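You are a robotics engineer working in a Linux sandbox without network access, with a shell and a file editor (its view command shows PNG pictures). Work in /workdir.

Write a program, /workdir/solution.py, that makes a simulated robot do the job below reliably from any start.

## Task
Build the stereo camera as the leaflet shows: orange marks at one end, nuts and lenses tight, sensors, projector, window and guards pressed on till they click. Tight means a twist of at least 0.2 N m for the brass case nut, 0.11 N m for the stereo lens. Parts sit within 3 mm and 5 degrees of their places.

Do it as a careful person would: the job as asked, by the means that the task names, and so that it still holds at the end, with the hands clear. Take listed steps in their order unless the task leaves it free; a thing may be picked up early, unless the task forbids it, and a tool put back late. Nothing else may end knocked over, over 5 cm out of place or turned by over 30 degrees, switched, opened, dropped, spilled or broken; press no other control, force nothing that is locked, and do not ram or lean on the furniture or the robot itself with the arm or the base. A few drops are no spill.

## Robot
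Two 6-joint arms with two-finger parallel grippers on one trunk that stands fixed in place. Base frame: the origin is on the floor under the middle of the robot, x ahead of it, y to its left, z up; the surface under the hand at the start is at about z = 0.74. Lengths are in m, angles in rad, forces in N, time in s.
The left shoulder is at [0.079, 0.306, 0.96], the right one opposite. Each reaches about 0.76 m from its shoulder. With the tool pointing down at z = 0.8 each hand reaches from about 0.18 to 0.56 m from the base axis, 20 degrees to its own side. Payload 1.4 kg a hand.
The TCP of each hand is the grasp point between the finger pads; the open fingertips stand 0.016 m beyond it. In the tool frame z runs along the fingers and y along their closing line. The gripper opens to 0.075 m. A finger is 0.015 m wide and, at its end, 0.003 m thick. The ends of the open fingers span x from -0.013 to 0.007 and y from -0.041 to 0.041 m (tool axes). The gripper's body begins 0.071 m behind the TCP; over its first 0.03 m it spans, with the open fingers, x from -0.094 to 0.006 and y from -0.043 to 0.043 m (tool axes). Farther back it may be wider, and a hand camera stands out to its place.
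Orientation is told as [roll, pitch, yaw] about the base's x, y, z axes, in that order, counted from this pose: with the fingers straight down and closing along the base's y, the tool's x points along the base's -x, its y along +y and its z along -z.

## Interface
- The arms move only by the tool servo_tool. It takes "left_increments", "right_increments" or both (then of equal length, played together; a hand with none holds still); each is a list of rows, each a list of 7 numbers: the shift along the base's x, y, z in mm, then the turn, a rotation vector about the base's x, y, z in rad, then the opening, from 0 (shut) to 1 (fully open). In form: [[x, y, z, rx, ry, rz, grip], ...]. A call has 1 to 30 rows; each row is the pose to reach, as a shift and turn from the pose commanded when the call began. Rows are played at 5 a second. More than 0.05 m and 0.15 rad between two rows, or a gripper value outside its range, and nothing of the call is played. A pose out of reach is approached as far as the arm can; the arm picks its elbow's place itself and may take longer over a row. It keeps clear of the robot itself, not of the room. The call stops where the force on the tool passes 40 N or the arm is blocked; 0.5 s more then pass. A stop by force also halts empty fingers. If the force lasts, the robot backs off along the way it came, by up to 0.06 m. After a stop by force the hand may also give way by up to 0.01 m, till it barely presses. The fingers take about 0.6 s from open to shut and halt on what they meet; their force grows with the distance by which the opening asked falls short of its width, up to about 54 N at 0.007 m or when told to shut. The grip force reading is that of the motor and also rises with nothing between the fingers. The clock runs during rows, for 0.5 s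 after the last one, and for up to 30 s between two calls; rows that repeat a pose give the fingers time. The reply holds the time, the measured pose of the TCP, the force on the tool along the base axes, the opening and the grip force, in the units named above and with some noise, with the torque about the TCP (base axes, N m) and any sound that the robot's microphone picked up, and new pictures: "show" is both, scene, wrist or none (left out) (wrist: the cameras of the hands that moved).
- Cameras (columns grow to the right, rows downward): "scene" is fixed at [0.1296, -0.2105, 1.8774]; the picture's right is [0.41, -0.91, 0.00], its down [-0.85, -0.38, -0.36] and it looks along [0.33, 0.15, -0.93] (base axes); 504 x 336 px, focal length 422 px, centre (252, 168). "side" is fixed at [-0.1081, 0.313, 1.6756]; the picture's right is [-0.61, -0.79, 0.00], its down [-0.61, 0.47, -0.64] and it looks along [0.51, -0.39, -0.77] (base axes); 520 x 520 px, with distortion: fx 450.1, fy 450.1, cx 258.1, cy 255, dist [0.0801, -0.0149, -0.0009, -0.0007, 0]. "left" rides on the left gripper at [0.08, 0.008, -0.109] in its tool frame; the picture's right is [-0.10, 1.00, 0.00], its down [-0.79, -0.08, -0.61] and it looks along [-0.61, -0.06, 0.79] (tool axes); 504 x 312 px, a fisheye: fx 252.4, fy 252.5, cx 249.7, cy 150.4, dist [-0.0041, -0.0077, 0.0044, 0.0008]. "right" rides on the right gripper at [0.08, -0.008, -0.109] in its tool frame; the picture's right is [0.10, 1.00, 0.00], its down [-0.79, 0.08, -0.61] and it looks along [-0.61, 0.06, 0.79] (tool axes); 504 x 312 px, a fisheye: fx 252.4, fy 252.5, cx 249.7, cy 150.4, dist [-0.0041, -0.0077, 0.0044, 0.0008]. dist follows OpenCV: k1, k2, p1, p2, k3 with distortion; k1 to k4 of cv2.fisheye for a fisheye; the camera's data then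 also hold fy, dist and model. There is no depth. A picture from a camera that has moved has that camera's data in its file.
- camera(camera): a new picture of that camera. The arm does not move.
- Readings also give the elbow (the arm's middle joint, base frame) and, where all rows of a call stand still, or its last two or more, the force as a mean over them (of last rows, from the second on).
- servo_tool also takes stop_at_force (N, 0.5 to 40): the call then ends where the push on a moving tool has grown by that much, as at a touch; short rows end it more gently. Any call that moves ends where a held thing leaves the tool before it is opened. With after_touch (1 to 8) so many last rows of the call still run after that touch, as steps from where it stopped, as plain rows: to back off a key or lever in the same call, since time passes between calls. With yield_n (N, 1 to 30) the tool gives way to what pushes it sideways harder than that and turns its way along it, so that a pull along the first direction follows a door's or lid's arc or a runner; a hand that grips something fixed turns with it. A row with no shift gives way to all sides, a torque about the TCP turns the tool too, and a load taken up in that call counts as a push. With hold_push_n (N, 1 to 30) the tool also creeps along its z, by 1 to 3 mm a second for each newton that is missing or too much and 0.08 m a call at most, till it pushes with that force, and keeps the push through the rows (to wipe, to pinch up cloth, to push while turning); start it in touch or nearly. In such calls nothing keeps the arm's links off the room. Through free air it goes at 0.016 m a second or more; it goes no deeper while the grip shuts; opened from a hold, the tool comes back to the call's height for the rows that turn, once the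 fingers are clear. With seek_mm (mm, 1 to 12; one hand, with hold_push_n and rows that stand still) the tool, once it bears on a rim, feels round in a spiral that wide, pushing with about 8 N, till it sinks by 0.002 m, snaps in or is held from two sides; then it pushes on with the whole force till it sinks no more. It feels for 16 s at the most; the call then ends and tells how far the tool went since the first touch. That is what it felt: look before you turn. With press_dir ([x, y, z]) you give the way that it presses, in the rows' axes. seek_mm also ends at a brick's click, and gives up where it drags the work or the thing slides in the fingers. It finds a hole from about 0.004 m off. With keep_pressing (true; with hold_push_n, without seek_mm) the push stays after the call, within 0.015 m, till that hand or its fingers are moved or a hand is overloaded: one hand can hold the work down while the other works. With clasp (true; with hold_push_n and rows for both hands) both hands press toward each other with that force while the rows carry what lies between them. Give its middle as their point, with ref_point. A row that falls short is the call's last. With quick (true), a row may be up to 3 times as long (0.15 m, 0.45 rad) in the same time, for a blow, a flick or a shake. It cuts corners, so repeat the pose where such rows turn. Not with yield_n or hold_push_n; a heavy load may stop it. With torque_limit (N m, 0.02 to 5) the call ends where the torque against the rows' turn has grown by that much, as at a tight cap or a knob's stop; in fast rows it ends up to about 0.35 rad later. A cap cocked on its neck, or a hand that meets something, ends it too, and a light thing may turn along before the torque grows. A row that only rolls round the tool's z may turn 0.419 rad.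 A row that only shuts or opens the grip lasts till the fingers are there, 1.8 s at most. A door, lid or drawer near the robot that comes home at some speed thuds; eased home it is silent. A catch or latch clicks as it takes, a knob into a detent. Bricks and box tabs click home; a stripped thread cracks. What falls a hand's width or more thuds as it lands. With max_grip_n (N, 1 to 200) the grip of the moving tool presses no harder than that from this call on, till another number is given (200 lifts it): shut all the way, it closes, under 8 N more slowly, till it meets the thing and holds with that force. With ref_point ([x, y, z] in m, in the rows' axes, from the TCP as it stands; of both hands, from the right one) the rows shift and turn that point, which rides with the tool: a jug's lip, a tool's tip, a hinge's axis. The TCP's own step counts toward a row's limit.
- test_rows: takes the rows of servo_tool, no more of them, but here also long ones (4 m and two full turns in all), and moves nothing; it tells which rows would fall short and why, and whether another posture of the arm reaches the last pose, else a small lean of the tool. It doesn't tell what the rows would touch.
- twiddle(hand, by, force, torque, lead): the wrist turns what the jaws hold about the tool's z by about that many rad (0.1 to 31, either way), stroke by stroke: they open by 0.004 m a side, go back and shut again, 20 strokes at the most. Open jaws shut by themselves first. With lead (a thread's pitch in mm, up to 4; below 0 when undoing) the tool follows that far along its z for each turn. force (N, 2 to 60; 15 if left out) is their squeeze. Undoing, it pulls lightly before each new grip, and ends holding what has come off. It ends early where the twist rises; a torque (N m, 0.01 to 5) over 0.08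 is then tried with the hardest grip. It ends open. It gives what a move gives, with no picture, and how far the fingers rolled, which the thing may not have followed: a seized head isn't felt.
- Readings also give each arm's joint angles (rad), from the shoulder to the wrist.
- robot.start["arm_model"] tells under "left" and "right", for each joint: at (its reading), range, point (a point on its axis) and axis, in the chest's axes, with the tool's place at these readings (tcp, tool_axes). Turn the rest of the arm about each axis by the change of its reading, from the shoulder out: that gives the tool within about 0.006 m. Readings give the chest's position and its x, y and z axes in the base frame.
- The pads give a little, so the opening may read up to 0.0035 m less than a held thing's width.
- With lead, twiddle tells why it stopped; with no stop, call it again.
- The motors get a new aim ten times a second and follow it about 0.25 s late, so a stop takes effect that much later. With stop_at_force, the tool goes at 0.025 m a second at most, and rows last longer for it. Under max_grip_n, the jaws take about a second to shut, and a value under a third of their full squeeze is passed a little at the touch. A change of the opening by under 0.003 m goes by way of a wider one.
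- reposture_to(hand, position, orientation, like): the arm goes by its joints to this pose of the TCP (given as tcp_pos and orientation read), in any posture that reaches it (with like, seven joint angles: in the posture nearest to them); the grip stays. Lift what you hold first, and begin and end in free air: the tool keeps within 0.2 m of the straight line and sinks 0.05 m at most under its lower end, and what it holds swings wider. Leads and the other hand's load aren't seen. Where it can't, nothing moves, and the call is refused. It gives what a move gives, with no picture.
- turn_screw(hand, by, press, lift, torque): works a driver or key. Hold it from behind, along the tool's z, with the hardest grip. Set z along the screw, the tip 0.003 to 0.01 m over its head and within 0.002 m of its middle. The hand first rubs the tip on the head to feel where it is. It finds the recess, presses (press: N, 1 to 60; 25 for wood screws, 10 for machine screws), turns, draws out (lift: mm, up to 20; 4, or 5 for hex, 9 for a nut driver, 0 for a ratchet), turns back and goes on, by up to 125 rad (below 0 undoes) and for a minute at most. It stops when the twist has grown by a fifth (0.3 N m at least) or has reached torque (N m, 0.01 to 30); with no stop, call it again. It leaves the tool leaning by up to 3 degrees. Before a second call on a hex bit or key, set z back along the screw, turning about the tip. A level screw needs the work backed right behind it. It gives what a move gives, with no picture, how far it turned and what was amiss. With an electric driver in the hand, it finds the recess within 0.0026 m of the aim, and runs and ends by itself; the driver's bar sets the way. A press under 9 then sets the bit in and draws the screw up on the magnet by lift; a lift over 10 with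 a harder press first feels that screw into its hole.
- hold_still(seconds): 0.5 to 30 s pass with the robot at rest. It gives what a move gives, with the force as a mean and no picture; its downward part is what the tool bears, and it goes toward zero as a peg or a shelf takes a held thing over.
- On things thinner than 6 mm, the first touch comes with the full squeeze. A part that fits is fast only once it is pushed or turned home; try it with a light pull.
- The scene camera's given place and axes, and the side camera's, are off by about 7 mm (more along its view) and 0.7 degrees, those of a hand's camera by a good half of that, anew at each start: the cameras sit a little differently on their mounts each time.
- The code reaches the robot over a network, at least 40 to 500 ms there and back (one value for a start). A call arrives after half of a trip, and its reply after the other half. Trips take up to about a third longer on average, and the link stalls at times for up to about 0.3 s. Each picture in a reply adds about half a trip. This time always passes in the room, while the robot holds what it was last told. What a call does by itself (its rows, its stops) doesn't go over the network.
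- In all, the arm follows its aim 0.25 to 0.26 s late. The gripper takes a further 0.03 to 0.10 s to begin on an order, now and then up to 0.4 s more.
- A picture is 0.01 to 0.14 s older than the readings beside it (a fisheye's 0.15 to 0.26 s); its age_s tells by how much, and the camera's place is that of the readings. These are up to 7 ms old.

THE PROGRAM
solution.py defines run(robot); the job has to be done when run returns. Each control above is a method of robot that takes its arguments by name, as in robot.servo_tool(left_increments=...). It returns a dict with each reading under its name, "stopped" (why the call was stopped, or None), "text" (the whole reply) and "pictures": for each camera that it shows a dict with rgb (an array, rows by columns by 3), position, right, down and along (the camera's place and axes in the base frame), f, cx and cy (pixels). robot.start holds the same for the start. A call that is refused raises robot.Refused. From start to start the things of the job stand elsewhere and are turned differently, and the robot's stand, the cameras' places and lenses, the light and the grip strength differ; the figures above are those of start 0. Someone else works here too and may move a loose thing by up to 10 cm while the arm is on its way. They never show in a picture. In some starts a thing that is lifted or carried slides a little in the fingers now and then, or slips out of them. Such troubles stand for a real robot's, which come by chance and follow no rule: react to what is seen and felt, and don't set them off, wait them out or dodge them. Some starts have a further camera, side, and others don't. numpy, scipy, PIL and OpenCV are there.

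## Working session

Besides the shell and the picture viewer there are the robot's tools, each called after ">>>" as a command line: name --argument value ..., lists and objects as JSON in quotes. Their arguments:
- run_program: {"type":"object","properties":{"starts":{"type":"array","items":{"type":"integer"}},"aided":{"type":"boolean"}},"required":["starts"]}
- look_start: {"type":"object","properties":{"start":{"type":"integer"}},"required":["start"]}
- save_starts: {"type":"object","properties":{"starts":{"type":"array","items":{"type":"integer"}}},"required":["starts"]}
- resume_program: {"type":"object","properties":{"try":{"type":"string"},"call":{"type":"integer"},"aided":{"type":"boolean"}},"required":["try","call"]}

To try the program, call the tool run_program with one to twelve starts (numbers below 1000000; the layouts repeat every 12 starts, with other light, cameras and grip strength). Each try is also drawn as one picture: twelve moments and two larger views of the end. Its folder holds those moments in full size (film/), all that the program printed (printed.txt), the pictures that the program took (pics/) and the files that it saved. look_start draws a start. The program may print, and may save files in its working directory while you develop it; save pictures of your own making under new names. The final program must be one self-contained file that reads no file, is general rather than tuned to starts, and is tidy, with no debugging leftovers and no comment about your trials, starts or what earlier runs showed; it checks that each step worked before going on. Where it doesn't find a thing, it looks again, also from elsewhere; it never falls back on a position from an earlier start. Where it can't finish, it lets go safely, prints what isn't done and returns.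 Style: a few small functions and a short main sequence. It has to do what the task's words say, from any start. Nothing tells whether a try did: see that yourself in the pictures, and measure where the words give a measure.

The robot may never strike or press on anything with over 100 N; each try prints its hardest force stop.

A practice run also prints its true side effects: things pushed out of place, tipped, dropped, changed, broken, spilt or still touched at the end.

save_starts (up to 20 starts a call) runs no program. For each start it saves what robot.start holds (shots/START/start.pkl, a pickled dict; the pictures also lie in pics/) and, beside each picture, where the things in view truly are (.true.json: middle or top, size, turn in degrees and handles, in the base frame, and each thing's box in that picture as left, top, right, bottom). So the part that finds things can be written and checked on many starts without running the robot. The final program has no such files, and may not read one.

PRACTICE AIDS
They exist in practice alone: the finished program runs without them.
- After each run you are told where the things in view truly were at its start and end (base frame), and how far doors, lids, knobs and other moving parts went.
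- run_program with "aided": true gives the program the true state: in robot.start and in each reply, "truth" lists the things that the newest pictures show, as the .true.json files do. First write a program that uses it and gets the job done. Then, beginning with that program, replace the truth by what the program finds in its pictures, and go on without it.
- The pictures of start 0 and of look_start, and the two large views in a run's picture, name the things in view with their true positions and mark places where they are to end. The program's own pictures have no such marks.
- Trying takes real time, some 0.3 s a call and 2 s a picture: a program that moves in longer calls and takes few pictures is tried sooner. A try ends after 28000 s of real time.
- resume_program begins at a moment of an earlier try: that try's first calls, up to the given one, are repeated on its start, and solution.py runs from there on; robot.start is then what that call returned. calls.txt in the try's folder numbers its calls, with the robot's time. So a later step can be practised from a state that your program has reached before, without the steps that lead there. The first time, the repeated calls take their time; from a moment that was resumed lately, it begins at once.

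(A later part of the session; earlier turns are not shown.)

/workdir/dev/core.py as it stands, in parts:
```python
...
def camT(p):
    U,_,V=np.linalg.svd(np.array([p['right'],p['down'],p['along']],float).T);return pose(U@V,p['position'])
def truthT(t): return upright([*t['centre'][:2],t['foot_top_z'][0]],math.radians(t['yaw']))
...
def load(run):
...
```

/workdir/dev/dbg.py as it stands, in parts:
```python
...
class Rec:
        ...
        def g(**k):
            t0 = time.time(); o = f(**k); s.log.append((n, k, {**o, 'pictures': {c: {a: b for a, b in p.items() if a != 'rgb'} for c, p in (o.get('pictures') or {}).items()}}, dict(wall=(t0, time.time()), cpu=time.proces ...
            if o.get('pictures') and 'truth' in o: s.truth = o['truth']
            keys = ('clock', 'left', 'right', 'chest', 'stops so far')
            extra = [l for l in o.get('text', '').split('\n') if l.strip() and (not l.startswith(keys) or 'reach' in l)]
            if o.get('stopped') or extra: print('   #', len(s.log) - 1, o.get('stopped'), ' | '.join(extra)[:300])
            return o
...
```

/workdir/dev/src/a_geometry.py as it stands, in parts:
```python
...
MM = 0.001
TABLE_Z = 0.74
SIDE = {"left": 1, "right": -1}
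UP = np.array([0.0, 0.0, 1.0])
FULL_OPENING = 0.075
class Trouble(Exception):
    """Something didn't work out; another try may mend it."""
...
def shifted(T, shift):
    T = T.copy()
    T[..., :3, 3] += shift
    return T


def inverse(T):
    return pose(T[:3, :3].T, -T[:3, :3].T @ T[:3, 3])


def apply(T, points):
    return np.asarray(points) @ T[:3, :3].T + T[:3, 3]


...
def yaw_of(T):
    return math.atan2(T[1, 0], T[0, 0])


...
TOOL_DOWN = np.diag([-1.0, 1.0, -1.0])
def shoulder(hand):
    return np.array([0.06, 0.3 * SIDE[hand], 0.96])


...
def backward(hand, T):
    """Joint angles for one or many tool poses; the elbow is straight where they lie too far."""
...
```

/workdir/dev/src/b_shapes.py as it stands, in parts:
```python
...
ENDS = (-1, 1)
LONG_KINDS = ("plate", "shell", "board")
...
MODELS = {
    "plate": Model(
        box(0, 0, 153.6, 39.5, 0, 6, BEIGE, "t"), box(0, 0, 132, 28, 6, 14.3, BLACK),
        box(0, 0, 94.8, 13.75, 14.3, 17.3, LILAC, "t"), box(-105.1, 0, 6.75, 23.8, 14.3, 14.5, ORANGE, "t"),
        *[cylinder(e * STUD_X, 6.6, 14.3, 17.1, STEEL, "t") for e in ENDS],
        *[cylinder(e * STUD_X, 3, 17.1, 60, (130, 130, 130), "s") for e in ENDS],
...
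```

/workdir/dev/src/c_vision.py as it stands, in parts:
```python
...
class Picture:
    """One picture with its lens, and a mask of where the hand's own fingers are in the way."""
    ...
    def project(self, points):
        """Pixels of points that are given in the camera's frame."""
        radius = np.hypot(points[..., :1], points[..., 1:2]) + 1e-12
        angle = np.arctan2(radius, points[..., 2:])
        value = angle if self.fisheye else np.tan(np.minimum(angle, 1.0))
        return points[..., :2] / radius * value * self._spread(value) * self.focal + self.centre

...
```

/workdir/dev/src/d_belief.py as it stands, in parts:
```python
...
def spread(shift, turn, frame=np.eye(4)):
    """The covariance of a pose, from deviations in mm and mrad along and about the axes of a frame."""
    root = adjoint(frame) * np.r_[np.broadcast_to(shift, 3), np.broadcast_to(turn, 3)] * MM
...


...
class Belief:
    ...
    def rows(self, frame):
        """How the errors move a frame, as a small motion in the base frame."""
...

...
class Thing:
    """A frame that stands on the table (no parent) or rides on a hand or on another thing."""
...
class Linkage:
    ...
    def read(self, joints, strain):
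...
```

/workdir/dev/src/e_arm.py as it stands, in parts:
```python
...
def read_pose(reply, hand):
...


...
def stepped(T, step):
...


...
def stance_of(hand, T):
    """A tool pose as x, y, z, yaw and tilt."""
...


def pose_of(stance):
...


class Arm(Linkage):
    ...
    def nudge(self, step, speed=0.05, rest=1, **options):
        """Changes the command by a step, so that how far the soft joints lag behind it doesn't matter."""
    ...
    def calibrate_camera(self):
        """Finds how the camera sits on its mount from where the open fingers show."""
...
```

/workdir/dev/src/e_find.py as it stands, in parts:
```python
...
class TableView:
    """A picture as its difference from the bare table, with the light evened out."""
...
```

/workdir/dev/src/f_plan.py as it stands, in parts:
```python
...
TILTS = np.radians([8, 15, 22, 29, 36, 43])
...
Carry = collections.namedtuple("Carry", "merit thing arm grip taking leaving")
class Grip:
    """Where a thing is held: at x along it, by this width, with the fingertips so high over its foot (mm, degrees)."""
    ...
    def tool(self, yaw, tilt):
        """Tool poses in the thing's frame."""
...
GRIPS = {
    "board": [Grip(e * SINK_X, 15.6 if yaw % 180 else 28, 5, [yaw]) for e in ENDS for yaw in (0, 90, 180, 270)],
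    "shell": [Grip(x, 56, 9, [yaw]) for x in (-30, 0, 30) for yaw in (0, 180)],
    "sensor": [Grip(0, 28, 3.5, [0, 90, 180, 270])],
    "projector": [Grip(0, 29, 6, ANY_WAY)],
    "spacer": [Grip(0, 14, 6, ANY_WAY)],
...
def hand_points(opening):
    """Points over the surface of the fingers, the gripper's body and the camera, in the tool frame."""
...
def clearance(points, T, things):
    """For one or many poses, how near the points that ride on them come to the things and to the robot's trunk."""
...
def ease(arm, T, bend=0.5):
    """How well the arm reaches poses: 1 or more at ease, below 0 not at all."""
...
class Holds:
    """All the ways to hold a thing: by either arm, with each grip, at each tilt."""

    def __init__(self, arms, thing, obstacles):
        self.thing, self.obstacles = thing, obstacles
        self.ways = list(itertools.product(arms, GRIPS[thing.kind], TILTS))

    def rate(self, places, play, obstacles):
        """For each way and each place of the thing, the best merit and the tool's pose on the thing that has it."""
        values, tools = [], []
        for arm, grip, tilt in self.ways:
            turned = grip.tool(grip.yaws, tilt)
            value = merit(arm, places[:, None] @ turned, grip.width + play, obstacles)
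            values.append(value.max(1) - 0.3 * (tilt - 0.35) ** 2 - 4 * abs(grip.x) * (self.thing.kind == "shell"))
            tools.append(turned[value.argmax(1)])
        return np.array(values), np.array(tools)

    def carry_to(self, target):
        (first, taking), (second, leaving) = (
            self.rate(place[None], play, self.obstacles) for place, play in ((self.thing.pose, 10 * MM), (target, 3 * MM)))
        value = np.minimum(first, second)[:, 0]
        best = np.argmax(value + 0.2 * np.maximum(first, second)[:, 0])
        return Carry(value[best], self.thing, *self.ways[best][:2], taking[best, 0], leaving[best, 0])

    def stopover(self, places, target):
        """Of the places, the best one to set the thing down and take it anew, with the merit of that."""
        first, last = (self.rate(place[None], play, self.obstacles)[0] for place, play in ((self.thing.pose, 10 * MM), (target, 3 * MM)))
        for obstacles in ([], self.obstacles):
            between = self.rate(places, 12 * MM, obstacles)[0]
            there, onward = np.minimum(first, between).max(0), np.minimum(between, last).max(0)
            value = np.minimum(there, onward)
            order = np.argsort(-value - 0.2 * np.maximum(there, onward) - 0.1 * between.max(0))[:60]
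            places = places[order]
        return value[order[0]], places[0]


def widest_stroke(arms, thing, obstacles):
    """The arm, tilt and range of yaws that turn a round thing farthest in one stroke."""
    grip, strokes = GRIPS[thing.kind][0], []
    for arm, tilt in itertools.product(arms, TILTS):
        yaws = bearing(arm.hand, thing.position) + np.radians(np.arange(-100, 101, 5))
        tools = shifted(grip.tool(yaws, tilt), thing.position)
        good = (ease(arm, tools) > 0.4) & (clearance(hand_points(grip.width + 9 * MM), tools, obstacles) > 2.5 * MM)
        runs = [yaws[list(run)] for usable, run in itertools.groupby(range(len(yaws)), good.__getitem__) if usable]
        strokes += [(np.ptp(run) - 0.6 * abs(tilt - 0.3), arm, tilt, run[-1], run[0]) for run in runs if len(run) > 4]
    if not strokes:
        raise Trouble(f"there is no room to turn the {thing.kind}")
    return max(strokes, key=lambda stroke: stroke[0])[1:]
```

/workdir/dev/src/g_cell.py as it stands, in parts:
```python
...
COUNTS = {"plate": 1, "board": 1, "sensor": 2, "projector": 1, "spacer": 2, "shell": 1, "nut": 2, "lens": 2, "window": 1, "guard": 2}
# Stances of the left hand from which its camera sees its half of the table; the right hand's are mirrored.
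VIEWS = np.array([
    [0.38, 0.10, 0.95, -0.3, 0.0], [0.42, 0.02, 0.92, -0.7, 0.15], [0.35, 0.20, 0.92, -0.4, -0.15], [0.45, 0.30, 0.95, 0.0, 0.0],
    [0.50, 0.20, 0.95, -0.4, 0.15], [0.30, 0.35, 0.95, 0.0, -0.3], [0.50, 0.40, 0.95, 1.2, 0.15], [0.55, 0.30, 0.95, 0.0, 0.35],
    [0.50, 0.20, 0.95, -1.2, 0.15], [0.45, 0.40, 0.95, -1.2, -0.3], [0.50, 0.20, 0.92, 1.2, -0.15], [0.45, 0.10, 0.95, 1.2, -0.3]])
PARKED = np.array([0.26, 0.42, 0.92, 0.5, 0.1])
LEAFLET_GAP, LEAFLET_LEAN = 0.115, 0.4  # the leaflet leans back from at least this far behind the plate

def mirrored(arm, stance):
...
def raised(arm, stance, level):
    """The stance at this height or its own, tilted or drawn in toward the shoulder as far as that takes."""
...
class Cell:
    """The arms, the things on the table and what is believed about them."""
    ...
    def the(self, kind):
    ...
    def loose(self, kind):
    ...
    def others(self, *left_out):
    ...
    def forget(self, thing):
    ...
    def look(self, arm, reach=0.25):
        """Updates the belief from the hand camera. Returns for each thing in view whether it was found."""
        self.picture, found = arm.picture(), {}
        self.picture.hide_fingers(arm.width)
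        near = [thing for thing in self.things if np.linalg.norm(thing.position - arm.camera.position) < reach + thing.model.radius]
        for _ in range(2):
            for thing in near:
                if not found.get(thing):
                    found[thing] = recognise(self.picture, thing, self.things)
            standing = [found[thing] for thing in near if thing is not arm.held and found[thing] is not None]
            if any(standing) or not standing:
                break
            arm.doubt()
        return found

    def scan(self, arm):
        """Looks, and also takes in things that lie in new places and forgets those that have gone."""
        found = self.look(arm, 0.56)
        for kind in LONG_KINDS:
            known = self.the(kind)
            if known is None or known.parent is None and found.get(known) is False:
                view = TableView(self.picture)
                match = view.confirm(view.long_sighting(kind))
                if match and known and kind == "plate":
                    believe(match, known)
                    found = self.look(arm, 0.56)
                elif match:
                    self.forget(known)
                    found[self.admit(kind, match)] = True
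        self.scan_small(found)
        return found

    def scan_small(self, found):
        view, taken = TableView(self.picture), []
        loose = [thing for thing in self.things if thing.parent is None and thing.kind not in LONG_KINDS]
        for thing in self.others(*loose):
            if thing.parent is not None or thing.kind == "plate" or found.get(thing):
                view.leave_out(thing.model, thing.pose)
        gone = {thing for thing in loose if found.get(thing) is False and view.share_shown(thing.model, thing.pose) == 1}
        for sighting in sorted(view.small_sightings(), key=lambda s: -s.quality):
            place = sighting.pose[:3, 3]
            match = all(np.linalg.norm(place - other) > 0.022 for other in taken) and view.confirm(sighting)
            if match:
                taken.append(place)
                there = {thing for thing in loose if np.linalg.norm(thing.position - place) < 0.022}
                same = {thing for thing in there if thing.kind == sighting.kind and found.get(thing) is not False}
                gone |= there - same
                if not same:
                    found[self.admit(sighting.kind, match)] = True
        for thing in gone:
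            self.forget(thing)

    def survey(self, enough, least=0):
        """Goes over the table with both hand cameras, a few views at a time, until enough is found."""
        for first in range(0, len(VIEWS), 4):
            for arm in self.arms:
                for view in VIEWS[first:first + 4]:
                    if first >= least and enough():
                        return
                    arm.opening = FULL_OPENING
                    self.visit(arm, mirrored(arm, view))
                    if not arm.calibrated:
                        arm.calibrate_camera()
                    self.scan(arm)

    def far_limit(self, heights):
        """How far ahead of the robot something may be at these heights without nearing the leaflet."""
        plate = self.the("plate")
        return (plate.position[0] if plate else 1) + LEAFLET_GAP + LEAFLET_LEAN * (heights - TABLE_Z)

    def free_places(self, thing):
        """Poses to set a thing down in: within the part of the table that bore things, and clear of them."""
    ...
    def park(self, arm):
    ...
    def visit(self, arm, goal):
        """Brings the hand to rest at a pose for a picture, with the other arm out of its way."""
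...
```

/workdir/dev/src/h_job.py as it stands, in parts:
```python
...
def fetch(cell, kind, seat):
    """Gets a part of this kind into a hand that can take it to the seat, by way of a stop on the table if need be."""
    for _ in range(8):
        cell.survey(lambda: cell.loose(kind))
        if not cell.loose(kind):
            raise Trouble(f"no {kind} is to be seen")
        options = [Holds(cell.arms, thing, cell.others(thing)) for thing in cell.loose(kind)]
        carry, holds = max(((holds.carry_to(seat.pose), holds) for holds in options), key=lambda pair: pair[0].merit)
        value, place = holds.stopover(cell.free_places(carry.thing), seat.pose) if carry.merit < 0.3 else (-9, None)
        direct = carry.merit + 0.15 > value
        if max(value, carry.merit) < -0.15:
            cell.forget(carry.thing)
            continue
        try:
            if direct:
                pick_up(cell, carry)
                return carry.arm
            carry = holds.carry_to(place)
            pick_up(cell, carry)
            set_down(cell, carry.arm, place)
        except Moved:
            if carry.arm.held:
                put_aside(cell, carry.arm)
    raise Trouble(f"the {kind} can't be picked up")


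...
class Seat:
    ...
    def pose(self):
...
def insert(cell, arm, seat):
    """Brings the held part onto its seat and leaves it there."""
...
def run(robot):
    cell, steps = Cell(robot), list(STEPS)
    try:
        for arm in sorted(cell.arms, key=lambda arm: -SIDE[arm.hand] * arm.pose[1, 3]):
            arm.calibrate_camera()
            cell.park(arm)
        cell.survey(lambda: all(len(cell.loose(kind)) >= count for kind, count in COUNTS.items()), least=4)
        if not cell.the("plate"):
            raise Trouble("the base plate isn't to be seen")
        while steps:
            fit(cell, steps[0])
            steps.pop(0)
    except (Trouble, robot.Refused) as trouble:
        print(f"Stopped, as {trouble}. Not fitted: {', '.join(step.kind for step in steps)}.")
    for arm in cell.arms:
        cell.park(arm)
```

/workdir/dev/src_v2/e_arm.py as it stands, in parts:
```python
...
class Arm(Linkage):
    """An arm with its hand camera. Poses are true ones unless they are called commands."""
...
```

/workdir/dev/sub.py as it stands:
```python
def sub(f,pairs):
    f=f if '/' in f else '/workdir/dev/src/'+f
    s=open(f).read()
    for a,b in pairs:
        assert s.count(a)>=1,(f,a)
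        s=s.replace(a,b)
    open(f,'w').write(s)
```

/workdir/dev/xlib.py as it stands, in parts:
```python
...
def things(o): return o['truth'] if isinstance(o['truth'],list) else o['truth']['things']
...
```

```bash
cd /workdir; python - <<'E'
exec(open('/workdir/dev/sub.py').read())
s=open('/workdir/dev/src/g_cell.py').read()
a=s.index('    def scan(self, arm)');b=s.index('        for kind in LONG_KINDS:')
s=s[:a]+'''    def scan_long(self, arm):
        """Looks, and also takes in long things that lie in new places."""
        found = self.look(arm, 0.56)
'''+s[b:]
s=s.replace('''        self.scan_small(found)
        return found

    def scan_small(self, found):
        view, taken = TableView(self.picture), []
''','''        return found

    def scan(self, arm):
        """The same for all things; small ones that have gone are forgotten."""
        found, view, taken = self.scan_long(arm), TableView(self.picture), []
''').replace('''        for thing in gone:
            self.forget(thing)
''','''        for thing in gone:
            self.forget(thing)
        return found
''')
a=s.index('    def survey(');b=s.index('    def far_limit')
s=s[:a]+'''    def survey(self, enough, scan):
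        """Goes over the table with both hand cameras, a few views at a time, until enough is found."""
        for first, arm in itertools.product(range(0, len(VIEWS), 4), self.arms):
            for view in VIEWS[first:first + 4]:
                if enough():
                    return
                self.view_from(arm, mirrored(arm, view), scan)

    def view_from(self, arm, goal, scan):
        arm.opening = FULL_OPENING
        self.visit(arm, goal)
        if not arm.calibrated:
            arm.calibrate_camera()
        scan(arm)

    def get_bearings(self):
        """Finds the plate, learns on it where the two hands truly are, and then finds the parts."""
        for arm in sorted(self.arms, key=lambda arm: -SIDE[arm.hand] * arm.pose[1, 3]):
            arm.calibrate_camera()
            self.park(arm)
        self.survey(lambda: self.the("plate"), self.scan_long)
        if not self.the("plate"):
            raise Trouble("the base plate isn't to be seen")
        for arm, view in itertools.product(self.arms, PLATE_VIEWS):
            stance = stance_of(arm.hand, shifted(mirrored(arm, view), self.the("plate").position))
            self.view_from(arm, pose_of(raised(arm, stance, 0)), self.scan_long)
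        self.survey(lambda: all(len(self.loose(kind)) >= count for kind, count in COUNTS.items()), self.scan)

'''+s[b:]
a=s.index('VIEWS = ');b=s.index('PARKED =')
s=s[:a]+'''VIEWS = np.array([
    [0.45, 0.06, 0.94, -0.3, 0.1], [0.35, 0.14, 0.93, -0.3, -0.15], [0.32, 0.35, 0.95, 0.0, -0.2], [0.45, 0.30, 0.95, 0.0, 0.0],
    [0.50, 0.16, 0.95, -0.4, 0.2], [0.55, 0.30, 0.95, 0.0, 0.35], [0.50, 0.40, 0.95, 1.2, 0.15], [0.50, 0.20, 0.92, 1.2, -0.15],
    [0.50, 0.20, 0.95, -1.2, 0.15], [0.45, 0.40, 0.95, -1.2, -0.3], [0.30, 0.18, 0.92, -0.2, -0.35], [0.45, 0.10, 0.95, 1.2, -0.3]])
PLATE_VIEWS = np.array([[-0.06, 0.06, 0.19, -0.2, 0.1], [-0.12, 0.1, 0.15, -0.6, 0.3], [-0.03, 0.03, 0.12, -0.2, 0.4]])  # from the plate
'''+s[b:]
open('/workdir/dev/src/g_cell.py','w').write(s)
sub('h_job.py',[('cell.survey(lambda: cell.loose(kind))','cell.survey(lambda: cell.loose(kind), cell.scan)'),
('''        for arm in sorted(cell.arms, key=lambda arm: -SIDE[arm.hand] * arm.pose[1, 3]):
            arm.calibrate_camera()
            cell.park(arm)
        cell.survey(lambda: all(len(cell.loose(kind)) >= count for kind, count in COUNTS.items()), least=4)
        if not cell.the("plate"):
            raise Trouble("the base plate isn't to be seen")
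''','''        cell.get_bearings()
''')])
E
cat > dev/mock.py <<'E'
exec(open('/workdir/dev/core.py').read())
import time,os
STIFFNESS=STIFFNESS*1e4
def layout(s):
    f=f'/workdir/dev/layout{s}.pkl'
    if not os.path.exists(f):
        T={}
        for e in load(f'016_start{36+s}'):
            for t in e[2].get('truth',[]):
                if t['name'].split()[-1] in MODELS: T[t['name'],round(t['centre'][0],2),round(t['centre'][1],2)]=t
        pickle.dump(list(T.values()),open(f,'wb'))
    return pickle.load(open(f,'rb'))
class Mock:
    class Refused(Exception): pass
    def __init__(s,n):
        s.start=pickle.load(open(f'/workdir/shots/{n}/start.pkl','rb'));s.T={h:read_pose(s.start,h) for h in SIDE};s.clock=0;s.calls=0;s.w=0;s.mz=0;s.worst=(9,);s.pics=0
    def servo_tool(s,show='none',quick=False,**k):
        h='left' if 'left_increments' in k else 'right';rows=np.array(k[h+'_increments']);assert 1<=len(rows)<=30
        d=np.diff(np.vstack([np.zeros(7),rows]),axis=0);m=3 if quick else 1
        assert np.linalg.norm(d[:,:3],axis=1).max()<=50*m and np.linalg.norm(d[:,3:6],axis=1).max()<=.15*m+.01,d
        Ts=np.array([stepped(s.T[h],r[:6]*[MM,MM,MM,1,1,1]) for r in rows]);T=s.T[h]=Ts[-1];s.clock+=len(rows)/5+1;s.calls+=1;s.pics+=show!='none'
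        arm=s.cell.arms[h=='right'];w=rows[-1,6]*.075
        if w==0: w=s.w
        c=clearance(hand_points(w),Ts,s.cell.others(arm.held,s.target)).min()
        if c<s.worst[0]: s.worst=(round(c*1000,1)/1000,s.target and s.target.kind,sys._getframe(3).f_code.co_name)
        return {'stopped':None,'text':'',h+'_tcp_pos':T[:3,3],h+'_orientation':Rotation.from_matrix(T[:3,:3]@TOOL_DOWN).as_euler('xyz'),h+'_gripper_width':w,h+'_joint angles':np.insert(backward(h,T),2,0),h+'_wrist_torque':[0,0,s.mz]}
Cell.look=Cell.scan=Cell.scan_long=lambda self,arm,reach=0:{t:True for t in self.things}
Arm.calibrate_camera=lambda self:None
_init=Cell.__init__
def init(self,robot):
    _init(self,robot);robot.cell=self;robot.target=None
    for t in robot.layout:
        T=truthT(t);T[2,3]=TABLE_Z;T[:2,3]+=robot.jitter(t);th=Thing(self.belief,t['name'].split()[-1],None,T,spread(0,0));self.things.append(th);self.table_spots.append(apply(T,th.model.outline)[:,:2])
Cell.__init__=init
_pick=pick_up
def pick_up(cell,c):
    R.w=c.grip.width-MM;R.target=c.thing;print(f' {c.thing.kind[:3]}:{c.arm.hand[0]}{c.merit:.1f}',end='',flush=True);_pick(cell,c)
_sd=set_down
def set_down(cell,arm,place): print(f'>({place[0,3]:.2f},{place[1,3]:.2f},{np.degrees(yaw_of(place)):.0f})',end='');_sd(cell,arm,place)
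_te=try_entry
def try_entry(cell,arm,seat,turns,aside): _te(cell,arm,seat,turns,aside);arm.nudge(np.r_[-UP*.002,0,0,0]);return True
_ti=tighten
def tighten(cell,thing,seat):
    w=widest_stroke(cell.arms,thing,cell.others(thing));print(f'[{w[0].hand[0]}{np.degrees(w[2]-w[3]):.0f}]',end='');R.mz=.6;_ti(cell,thing,seat)
_fh=free_hands
def free_hands(cell): print(' TROUBLE',sys.exc_info()[1],end='');_fh(cell)
for n in map(int,sys.argv[1:]):
    R=Mock(n%12);R.layout=layout(n%12);rng=np.random.default_rng(n);t0=time.time()
    R.jitter=lambda t:0
    print(n,len(R.layout),end='');run(R);print('\n    clock',round(R.clock),'calls',R.calls,'pics',R.pics,'cpu',round(time.time()-t0),'worst',R.worst)
E
export OMP_NUM_THREADS=1 OPENBLAS_NUM_THREADS=1; (timeout 550 python dev/mock.py 0 1 2 3 4 5 >/tmp/a.txt 2>&1 & timeout 550 python dev/mock.py 6 7 8 9 10 11 > /tmp/b.txt 2>&1; wait); cat /tmp/a.txt /tmp/b.txt
```

```text
0 15 boa:l0.8 sen:r0.8 sen:l1.0>(0.43,0.09,60) sen:r0.8 pro:l0.8 TROUBLE the left arm doesn't get where it should>(0.41,-0.05,0) pro:r0.8 spa:l0.9 spa:r0.9 TROUBLE no shell is to be seen TROUBLE no shell is to be seen TROUBLE no shell is to be seen TROUBLE no shell is to be seen TROUBLE no shell is to be seenStopped, as no shell is to be seen. Not fitted: shell, nut, nut, lens, lens, window, guard, guard.

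    clock 1030 calls 351 pics 237 cpu 6 worst (np.float64(0.0023), 'projector', 'try_entry')
1 15 boa:l0.9 sen:l0.8 sen:l0.8 pro:l0.8 spa:l0.9 spa:l0.9 she:r0.7 nut:l0.8[l200]Traceback (most recent call last):
  File "/workdir/dev/mock.py", line 50, in <module>
    print(n,len(R.layout),end='');run(R);print('\n    clock',round(R.clock),'calls',R.calls,'pics',R.pics,'cpu',round(time.time()-t0),'worst',R.worst)
                                  ~~~^^^
  File "/workdir/dev/src/h_job.py", line 287, in run
    fit(cell, steps[0])
    ~~~^^^^^^^^^^^^^^^^
  File "/workdir/dev/src/h_job.py", line 264, in fit
    tighten(cell, thing, seat)
    ~~~~~~~^^^^^^^^^^^^^^^^^^^
  File "/workdir/dev/mock.py", line 44, in tighten
    w=widest_stroke(cell.arms,thing,cell.others(thing));print(f'[{w[0].hand[0]}{np.degrees(w[2]-w[3]):.0f}]',end='');R.mz=.6;_ti(cell,thing,seat)
                                                                                                                             ~~~^^^^^^^^^^^^^^^^^
  File "/workdir/dev/src/h_job.py", line 237, in tighten
    arm.play([arm.command] + [arm.command_for(at(yaw)) for yaw in [*back, first, first, first]], quick=True, look=True, max_grip_n=200)
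    ~~~~~~~~^^^^^^^^^^^^^^^^^^^^^^^^^^^^^^^^^^^^^^^^^^^^^^^^^^^^^^^^^^^^^^^^^^^^^^^^^^^^^^^^^^^^^^^^^^^^^^^^^^^^^^^^^^^^^^^^^^^^^^^^^^^
  File "/workdir/dev/src/e_arm.py", line 93, in play
    reply = self.robot.servo_tool(
        **{self.hand + "_increments": [[*step.tolist(), self.opening / FULL_OPENING] for step in steps]},
        show="wrist" if look and first + 30 >= len(rows) else "none", **options)
  File "/workdir/dev/mock.py", line 20, in servo_tool
    assert np.linalg.norm(d[:,:3],axis=1).max()<=50*m and np.linalg.norm(d[:,3:6],axis=1).max()<=.15*m+.01,d
           ^^^^^^^^^^^^^^^^^^^^^^^^^^^^^^^^^^^^^^^^^^^^^^^^^^^^^^^^^^^^^^^^^^^^^^^^^^^^^^^^^^^^^^^^^^^^^^^
AssertionError: [[-0.    0.    0.    0.    0.    0.    0.44]
 [-1.29  0.34  0.   -0.   -0.    0.27  0.  ]
 [-1.34 -0.01  0.    0.   -0.    0.27  0.  ]
 [-1.29 -0.37 -0.    0.   -0.    0.27  0.  ]
 [-1.15 -0.69  0.    0.    0.    0.27  0.  ]
 [-0.92 -0.97  0.    0.    0.    0.27  0.  ]
 [-0.63 -1.18 -0.    0.    0.    0.27  0.  ]
 [-0.29 -1.31 -0.    0.    0.    0.27  0.  ]
 [ 0.06 -1.34  0.    0.    0.    0.27  0.  ]
 [ 0.42 -1.27 -0.    0.    0.    0.27  0.  ]
 [ 0.74 -1.12  0.    0.    0.    0.27  0.  ]
 [ 1.01 -0.88 -0.    0.    0.    0.27  0.  ]
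 [ 1.21 -0.58  0.   -0.    0.   -6.01  0.  ]
 [ 1.32 -0.24  0.    0.   -0.    0.27  0.  ]
 [ 0.    0.    0.    0.    0.    0.    0.  ]
 [ 0.    0.    0.    0.    0.    0.    0.  ]
 [ 0.    0.    0.    0.    0.    0.    0.  ]]
6 15 boa:l0.9 sen:l0.8 sen:l0.7 pro:l0.8 TROUBLE the left arm doesn't get where it should>(0.45,0.02,0) pro:r0.8 TROUBLE the projector doesn't sit on its seat TROUBLE no projector is to be seen TROUBLE no projector is to be seen TROUBLE no projector is to be seenStopped, as no projector is to be seen. Not fitted: projector, spacer, spacer, shell, nut, nut, lens, lens, window, guard, guard.

    clock 656 calls 226 pics 155 cpu 3 worst (np.float64(-0.0040999999999999995), 'projector', 'push_home')
7 15 TROUBLE no board is to be seen TROUBLE no board is to be seen TROUBLE no board is to be seen TROUBLE no board is to be seen TROUBLE no board is to be seenStopped, as no board is to be seen. Not fitted: board, sensor, sensor, projector, spacer, spacer, shell, nut, nut, lens, lens, window, guard, guard.

    clock 602 calls 160 pics 126 cpu 4 worst (np.float64(0.013300000000000001), None, 'travel')
8 15 boa:r0.8>(0.55,-0.27,90) boa:r0.8 sen:r0.8 sen:r0.8 pro:l0.8 TROUBLE the left arm doesn't get where it should>(0.39,-0.09,0) pro:r0.8 spa:l0.9 spa:r0.8 she:r0.9 nut:l0.8[r190]Traceback (most recent call last):
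  File "/workdir/dev/mock.py", line 50, in <module>
    print(n,len(R.layout),end='');run(R);print('\n    clock',round(R.clock),'calls',R.calls,'pics',R.pics,'cpu',round(time.time()-t0),'worst',R.worst)
                                  ~~~^^^
  File "/workdir/dev/src/h_job.py", line 287, in run
    fit(cell, steps[0])
    ~~~^^^^^^^^^^^^^^^^
  File "/workdir/dev/src/h_job.py", line 264, in fit
    tighten(cell, thing, seat)
    ~~~~~~~^^^^^^^^^^^^^^^^^^^
  File "/workdir/dev/mock.py", line 44, in tighten
    w=widest_stroke(cell.arms,thing,cell.others(thing));print(f'[{w[0].hand[0]}{np.degrees(w[2]-w[3]):.0f}]',end='');R.mz=.6;_ti(cell,thing,seat)
                                                                                                                             ~~~^^^^^^^^^^^^^^^^^
  File "/workdir/dev/src/h_job.py", line 237, in tighten
    arm.play([arm.command] + [arm.command_for(at(yaw)) for yaw in [*back, first, first, first]], quick=True, look=True, max_grip_n=200)
    ~~~~~~~~^^^^^^^^^^^^^^^^^^^^^^^^^^^^^^^^^^^^^^^^^^^^^^^^^^^^^^^^^^^^^^^^^^^^^^^^^^^^^^^^^^^^^^^^^^^^^^^^^^^^^^^^^^^^^^^^^^^^^^^^^^^
  File "/workdir/dev/src/e_arm.py", line 93, in play
    reply = self.robot.servo_tool(
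        **{self.hand + "_increments": [[*step.tolist(), self.opening / FULL_OPENING] for step in steps]},
        show="wrist" if look and first + 30 >= len(rows) else "none", **options)
  File "/workdir/dev/mock.py", line 20, in servo_tool
    assert np.linalg.norm(d[:,:3],axis=1).max()<=50*m and np.linalg.norm(d[:,3:6],axis=1).max()<=.15*m+.01,d
           ^^^^^^^^^^^^^^^^^^^^^^^^^^^^^^^^^^^^^^^^^^^^^^^^^^^^^^^^^^^^^^^^^^^^^^^^^^^^^^^^^^^^^^^^^^^^^^^
AssertionError: [[-0.   -0.   -0.   -0.   -0.    0.    0.44]
 [-1.01 -0.78  0.    0.   -0.    0.26  0.  ]
 [-0.78 -1.01 -0.    0.    0.    0.26  0.  ]
 [-0.5  -1.17 -0.    0.    0.    0.26  0.  ]
 [-0.18 -1.26  0.    0.    0.    0.26  0.  ]
 [ 0.14 -1.27  0.    0.    0.    0.26  0.  ]
 [ 0.45 -1.19 -0.    0.    0.    0.26  0.  ]
 [ 0.74 -1.04  0.    0.    0.    0.26  0.  ]
 [ 0.98 -0.82  0.    0.    0.    0.26  0.  ]
 [ 1.15 -0.54 -0.    0.    0.    0.26  0.  ]
 [ 1.25 -0.24 -0.    0.    0.    0.26  0.  ]
 [ 1.27  0.09  0.    0.    0.    0.26  0.  ]
 [ 1.21  0.41  0.    0.    0.    0.26  0.  ]
 [ 1.07  0.7  -0.   -0.   -0.   -6.03  0.  ]
 [ 0.    0.    0.    0.   -0.   -0.    0.  ]
 [ 0.    0.    0.    0.    0.    0.    0.  ]
 [ 0.    0.    0.    0.    0.    0.    0.  ]]
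```

```bash
cd /workdir; python - <<'E'
exec(open('/workdir/dev/sub.py').read())
sub('f_plan.py',[('np.arange(-100, 101, 5)','np.arange(-110, 111, 5)'),
('''        strokes += [(np.ptp(run) - 0.6 * abs(tilt - 0.3), arm, tilt, run[-1], run[0]) for run in runs if len(run) > 4]
''','''        runs = [run[max(0, len(run) - 34) // 2:][:34] for run in runs if len(run) > 4]
        strokes += [(np.ptp(run) - 0.6 * abs(tilt - 0.3), arm, tilt, run[-1], run[0]) for run in runs]
'''),
('''    def __init__(self, arms, thing, obstacles):
        self.thing, self.obstacles = thing, obstacles
        self.ways = list(itertools.product(arms, GRIPS[thing.kind], TILTS))

    def rate(self, places, play, obstacles):''','''    def __init__(self, arms, thing, obstacles):
        self.thing, self.obstacles = thing, obstacles
        self.ways = list(itertools.product(arms, GRIPS[thing.kind], TILTS))
        self.first, self.taking = self.rate(thing.pose[None], 10 * MM, obstacles)

    def rate(self, places, play, obstacles, swing=0.0):'''),
('''            values.append(value''','''            for turn in (-swing, swing) if swing else ():
                value = np.minimum(value, 2 * ease(arm, shifted(places[:, None] @ grip.tool(grip.yaws + turn, tilt), UP * 0.02)))
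            values.append(value'''),
('''    def carry_to(self, target):
        (first, taking), (second, leaving) = (
            self.rate(place[None], play, self.obstacles) for place, play in ((self.thing.pose, 10 * MM), (target, 3 * MM)))
        value = np.minimum(first, second)[:, 0]
        best = np.argmax(value + 0.2 * np.maximum(first, second)[:, 0])
        return Carry(value[best], self.thing, *self.ways[best][:2], taking[best, 0], leaving[best, 0])
''','''    def carry_to(self, target, swing=0.0):
        """The best way to take the thing to the target and turn it there by the swing either way."""
        last, leaving = self.rate(target[None], 3 * MM, self.obstacles, swing)
        value = np.minimum(self.first, last)[:, 0]
        best = np.argmax(value + 0.2 * np.maximum(self.first, last)[:, 0])
        return Carry(value[best], self.thing, *self.ways[best][:2], self.taking[best, 0], leaving[best, 0])
'''),
('''    def stopover(self, places, target):''','''    def stopover(self, places, target, swing):'''),
('''        first, last = (self.rate(place[None], play, self.obstacles)[0] for place, play in ((self.thing.pose, 10 * MM), (target, 3 * MM)))
''','''        last = self.rate(target[None], 3 * MM, self.obstacles, swing)[0]
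'''),('np.minimum(first, between)','np.minimum(self.first, between)')])
sub('h_job.py',[('holds.carry_to(seat.pose), holds','holds.carry_to(seat.pose, swing), holds'),('cell.free_places(carry.thing), seat.pose)','cell.free_places(carry.thing), seat.pose, swing)'),
('''    for _ in range(8):
        cell.survey''','''    swing = max(seat.step.turns)
    for _ in range(8):
        cell.survey''')])
sub('/workdir/dev/mock.py',[('_fh=free_hands','''_so=Holds.stopover
def stopover(s,places,*a): v,p=_so(s,places,*a);print(f' <{len(places)} src{s.first.max():.1f} v{v:.2f}>',end='');return v,p
Holds.stopover=stopover
_fh=free_hands''')])
E
export OMP_NUM_THREADS=1 OPENBLAS_NUM_THREADS=1; (timeout 550 python dev/mock.py 0 1 2 3 4 5 >/tmp/a.txt 2>&1 & timeout 550 python dev/mock.py 6 7 8 9 10 11 > /tmp/b.txt 2>&1; wait); cat /tmp/a.txt /tmp/b.txt | cut -c1-420
```

```text
0 15 boa:l0.8 sen:r0.8 <678 src1.0 v0.84> sen:l1.0>(0.43,0.09,60) sen:r0.8 pro:r0.8 spa:l0.9 spa:r0.9 <48 src-1.3 v-1.30> TROUBLE no shell is to be seen TROUBLE no shell is to be seen TROUBLE no shell is to be seen TROUBLE no shell is to be seen TROUBLE no shell is to be seenStopped, as no shell is to be seen. Not fitted: shell, nut, nut, lens, lens, window, guard, guard.

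    clock 960 calls 325 pics 227 cpu 6 worst (np.float64(0.0026), 'projector', 'let_go')
1 15 boa:l0.9 sen:l0.8 sen:l0.8 pro:l0.8 spa:l0.9 spa:l0.9 she:r0.7 nut:l0.8[l165] nut:l0.8[r150] len:l0.9[l165] len:r0.9[l140] win:l0.7 gua:r0.8 gua:r0.9
    clock 888 calls 398 pics 228 cpu 4 worst (np.float64(0.0005), 'projector', 'let_go')
2 15 boa:r0.9 sen:r0.8 sen:r0.8 pro:l0.8 spa:l0.9 spa:r0.9 she:r0.9 nut:l0.8[l165] nut:r0.8[r165] len:r0.9[r165] len:r0.9[r165] win:r0.7 gua:r0.9 gua:r0.9
    clock 878 calls 395 pics 228 cpu 5 worst (np.float64(-0.0015), 'projector', 'let_go')
3 15 <312 src1.0 v0.85> boa:l1.0>(0.45,0.20,165) boa:l0.9 sen:l0.8 sen:r0.8 pro:l0.8 spa:l0.9 spa:r0.9 <506 src-1.3 v-1.29> TROUBLE no shell is to be seen TROUBLE no shell is to be seen TROUBLE no shell is to be seen TROUBLE no shell is to be seen TROUBLE no shell is to be seenStopped, as no shell is to be seen. Not fitted: shell, nut, nut, lens, lens, window, guard, guard.

    clock 943 calls 324 pics 227 cpu 7 worst (np.float64(0.0002), 'projector', 'let_go')
4 15 <178 src0.9 v0.82> boa:l0.9>(0.41,0.19,45) boa:l0.8 sen:l0.8 sen:l0.8 pro:l0.5 spa:l0.9 spa:l0.9 <352 src1.0 v0.84> she:r1.0>(0.39,0.13,60) she:l0.8 nut:l0.8[l165] nut:l0.8[r165] len:l0.9[l165] len:r0.9[r150] win:l0.7 gua:r0.9 gua:r0.9
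    clock 954 calls 426 pics 242 cpu 7 worst (np.float64(-0.0011), 'projector', 'let_go')
5 15 <48 src1.0 v0.03> boa:l1.0>(0.40,0.06,75) <48 src1.0 v0.86> boa:l0.9>(0.40,0.06,-105) boa:l0.9 sen:l0.8 sen:l0.8 pro:l0.5 spa:l0.9 spa:r0.9 <40 src-1.3 v-1.28> TROUBLE no shell is to be seen TROUBLE no shell is to be seen TROUBLE no shell is to be seen TROUBLE no shell is to be seen TROUBLE no shell is to be seenStopped, as no shell is to be seen. Not fitted: shell, nut, nut, lens, lens, window, guard, guard.

    clock 969 calls 335 pics 234 cpu 7 worst (np.float64(-0.0011), 'projector', 'let_go')
6 15 boa:l0.9 sen:l0.8 sen:l0.7 <314 src1.0 v0.29> pro:l1.0>(0.39,-0.02,0) <314 src1.0 v0.29> pro:r0.3 spa:l0.9 spa:l0.8 she:r0.5 nut:l0.8[l165] nut:r0.8[r165] len:r0.9[l150] len:r0.9[r165] win:r0.7 gua:r0.9 gua:r0.9
    clock 915 calls 410 pics 235 cpu 8 worst (np.float64(0.0022), 'window', 'push_home')
7 15 <80 src-1.3 v-1.27> TROUBLE no board is to be seen TROUBLE no board is to be seen TROUBLE no board is to be seen TROUBLE no board is to be seen TROUBLE no board is to be seenStopped, as no board is to be seen. Not fitted: board, sensor, sensor, projector, spacer, spacer, shell, nut, nut, lens, lens, window, guard, guard.

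    clock 602 calls 160 pics 126 cpu 4 worst (np.float64(0.013300000000000001), None, 'travel')
8 15 <82 src1.0 v0.80> boa:r0.8>(0.55,-0.27,90) boa:r0.8 sen:r0.8 sen:r0.8 <270 src1.0 v0.84> pro:l1.0>(0.33,-0.17,0) pro:r0.8 spa:l0.9 spa:r0.8 she:r0.9 nut:l0.8[l165] <373 src1.0 v0.84> nut:l1.0>(0.33,-0.17,0) nut:r0.8[r165] len:r0.9[r165] len:r0.9[r165] win:r0.7 gua:r0.9 gua:r0.9
    clock 966 calls 435 pics 249 cpu 9 worst (np.float64(0.0022), 'window', 'push_home')
9 15 boa:l0.8 sen:r0.8 sen:r0.8 pro:r0.3 spa:r0.9 <448 src0.4 v0.39> spa:l0.4>(0.29,0.02,0) spa:r0.9 <288 src-1.3 v-1.30> TROUBLE no shell is to be seen TROUBLE no shell is to be seen TROUBLE no shell is to be seen TROUBLE no shell is to be seen TROUBLE no shell is to be seenStopped, as no shell is to be seen. Not fitted: shell, nut, nut, lens, lens, window, guard, guard.

    clock 949 calls 322 pics 227 cpu 8 worst (np.float64(0.0027), 'projector', 'let_go')
10 15 <270 src1.0 v0.86> boa:l1.0>(0.34,-0.04,60) boa:r0.9 sen:l0.8 sen:l0.7 pro:l0.7 spa:r0.9 spa:r0.9 <978 src-1.3 v-1.29> TROUBLE no shell is to be seen TROUBLE no shell is to be seen TROUBLE no shell is to be seen TROUBLE no shell is to be seen TROUBLE no shell is to be seenStopped, as no shell is to be seen. Not fitted: shell, nut, nut, lens, lens, window, guard, guard.

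    clock 960 calls 326 pics 227 cpu 8 worst (np.float64(-0.0011), 'projector', 'let_go')
11 15 <60 src0.5 v0.49> boa:l0.5>(0.51,0.33,-135) boa:l0.9 sen:l0.8 sen:l0.8 pro:l0.5 spa:l0.9 spa:l0.9 <206 src-1.3 v-1.29> TROUBLE no shell is to be seen TROUBLE no shell is to be seen TROUBLE no shell is to be seen TROUBLE no shell is to be seen TROUBLE no shell is to be seenStopped, as no shell is to be seen. Not fitted: shell, nut, nut, lens, lens, window, guard, guard.

    clock 922 calls 319 pics 227 cpu 6 worst (np.float64(-0.0011), 'projector', 'let_go')
```

```bash
cd /workdir; cat > /tmp/v.py <<'E'
exec(open('/workdir/dev/mock.py').read().split('class Mock')[0])
class R: start=pickle.load(open(f'shots/0/start.pkl','rb'))
cell=Cell(R)
for s in range(12):
    for t in layout(s):
        k=t['name'].split()[-1]
        if k=='plate': continue
        d=min(np.linalg.norm(np.array(t['centre'][:2])-shoulder(h)[:2]) for h in SIDE)
        if d>.55:
            G=GRIPS[k]+([Grip(e*62,34.8,30.5,[y]) for e in ENDS for y in (90,270)] if k=='shell' else [])
            out=[max(ease(a,truthT(t)@g.tool(g.yaws,np.radians(tl))).max() for a in cell.arms for g in G) for tl in (22,29,36,43,50,57)]
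            print(s,k,t['centre'][:2],t['yaw'],round(d,3),np.round(out,1))
ims=[]
for s in range(32):
    st=pickle.load(open(f'shots/{s}/start.pkl','rb'))
    for cam in ('left','right'):
        h='left' if cam=='right' else 'right';d=st['pictures'][cam];p=Picture(d,None);T=inverse(camT(d))@Tof(st,h);c=apply(T,[.03,0,-.09]);u=p.project(c)
        if 50<u[0]<460 and 40<u[1]<280 and np.linalg.norm(c)<.45: ims.append((np.linalg.norm(c),s,cam))
    for cam in ('scene','side'):
      if cam in st['pictures']:
        for h in SIDE:
            d=st['pictures'][cam];p=Picture(d,None);T=inverse(camT(d))@Tof(st,h);c=apply(T,[.03,0,-.09]);u=p.project(c)
print(sorted(ims)[:10])
E
python /tmp/v.py; ls runs/013_start1 runs/013_start1/film
```

```text
0 board [0.634, 0.242] -1.0 0.577 [1.1 1.6 2.  2.4 2.6 2.9]
0 shell [0.618, -0.437] 75.0 0.575 [0.3 1.1 1.6 2.  2.3 2.6]
1 board [0.639, 0.336] -90.0 0.58 [0.3 1.1 1.6 2.  2.3 2.5]
1 shell [0.665, -0.266] 174.0 0.606 [0.4 1.1 1.6 2.  2.3 2.5]
2 board [0.53, 0.014] -88.0 0.55 [1.2 1.6 2.  2.3 2.5 2.7]
3 shell [0.647, -0.18] 92.0 0.599 [-0.6  0.7  1.3  1.8  2.1  2.4]
4 board [0.695, 0.331] 85.0 0.636 [-0.6 -0.6  0.5  1.1  1.6  1.9]
5 board [0.652, 0.217] 97.0 0.598 [-0.6  0.8  1.4  1.8  2.1  2.4]
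5 shell [0.631, -0.223] 105.0 0.576 [0.5 1.2 1.7 2.1 2.4 2.6]
7 board [0.691, 0.04] -104.0 0.682 [-0.6 -0.6 -0.6 -0.6  0.6  1.1]
7 shell [0.712, -0.324] -82.0 0.652 [-0.6 -0.6 -0.1  0.9  1.4  1.7]
8 board [0.575, 0.051] 83.0 0.572 [0.7 1.3 1.8 2.1 2.4 2.6]
8 spacer [0.638, -0.064] 101.0 0.624 [-0.6 -0.6  0.7  1.3  1.7  2. ]
8 guard [0.618, -0.382] 6.0 0.564 [0.7 1.3 1.8 2.2 2.5 2.7]
9 spacer [0.718, 0.231] 1.0 0.662 [-0.6 -0.6 -0.6  0.4  1.1  1.4]
10 board [0.642, 0.101] 87.0 0.615 [-0.6  0.3  1.   1.5  1.9  2.1]
11 board [0.702, 0.372] -148.0 0.646 [-0.6 -0.6  0.5  1.1  1.5  1.8]
11 spacer [0.595, 0.042] -149.0 0.594 [-0.6  0.8  1.3  1.8  2.1  2.4]
11 shell [0.696, -0.298] 93.0 0.636 [-0.6 -0.6  0.3  1.1  1.5  1.8]
11 guard [0.59, -0.144] 7.0 0.552 [1.  1.5 2.  2.3 2.6 2.8]
[]
runs/013_start1:
calls.txt
film
film.png
log.pkl
pics
printed.txt
solution.py

runs/013_start1/film:
00_0s.png
01_39s.png
02_62s.png
03_97s.png
04_122s.png
05_177s.png
06_227s.png
07_314s.png
08_387s.png
09_533s.png
10_631s.png
11_708s.png
```

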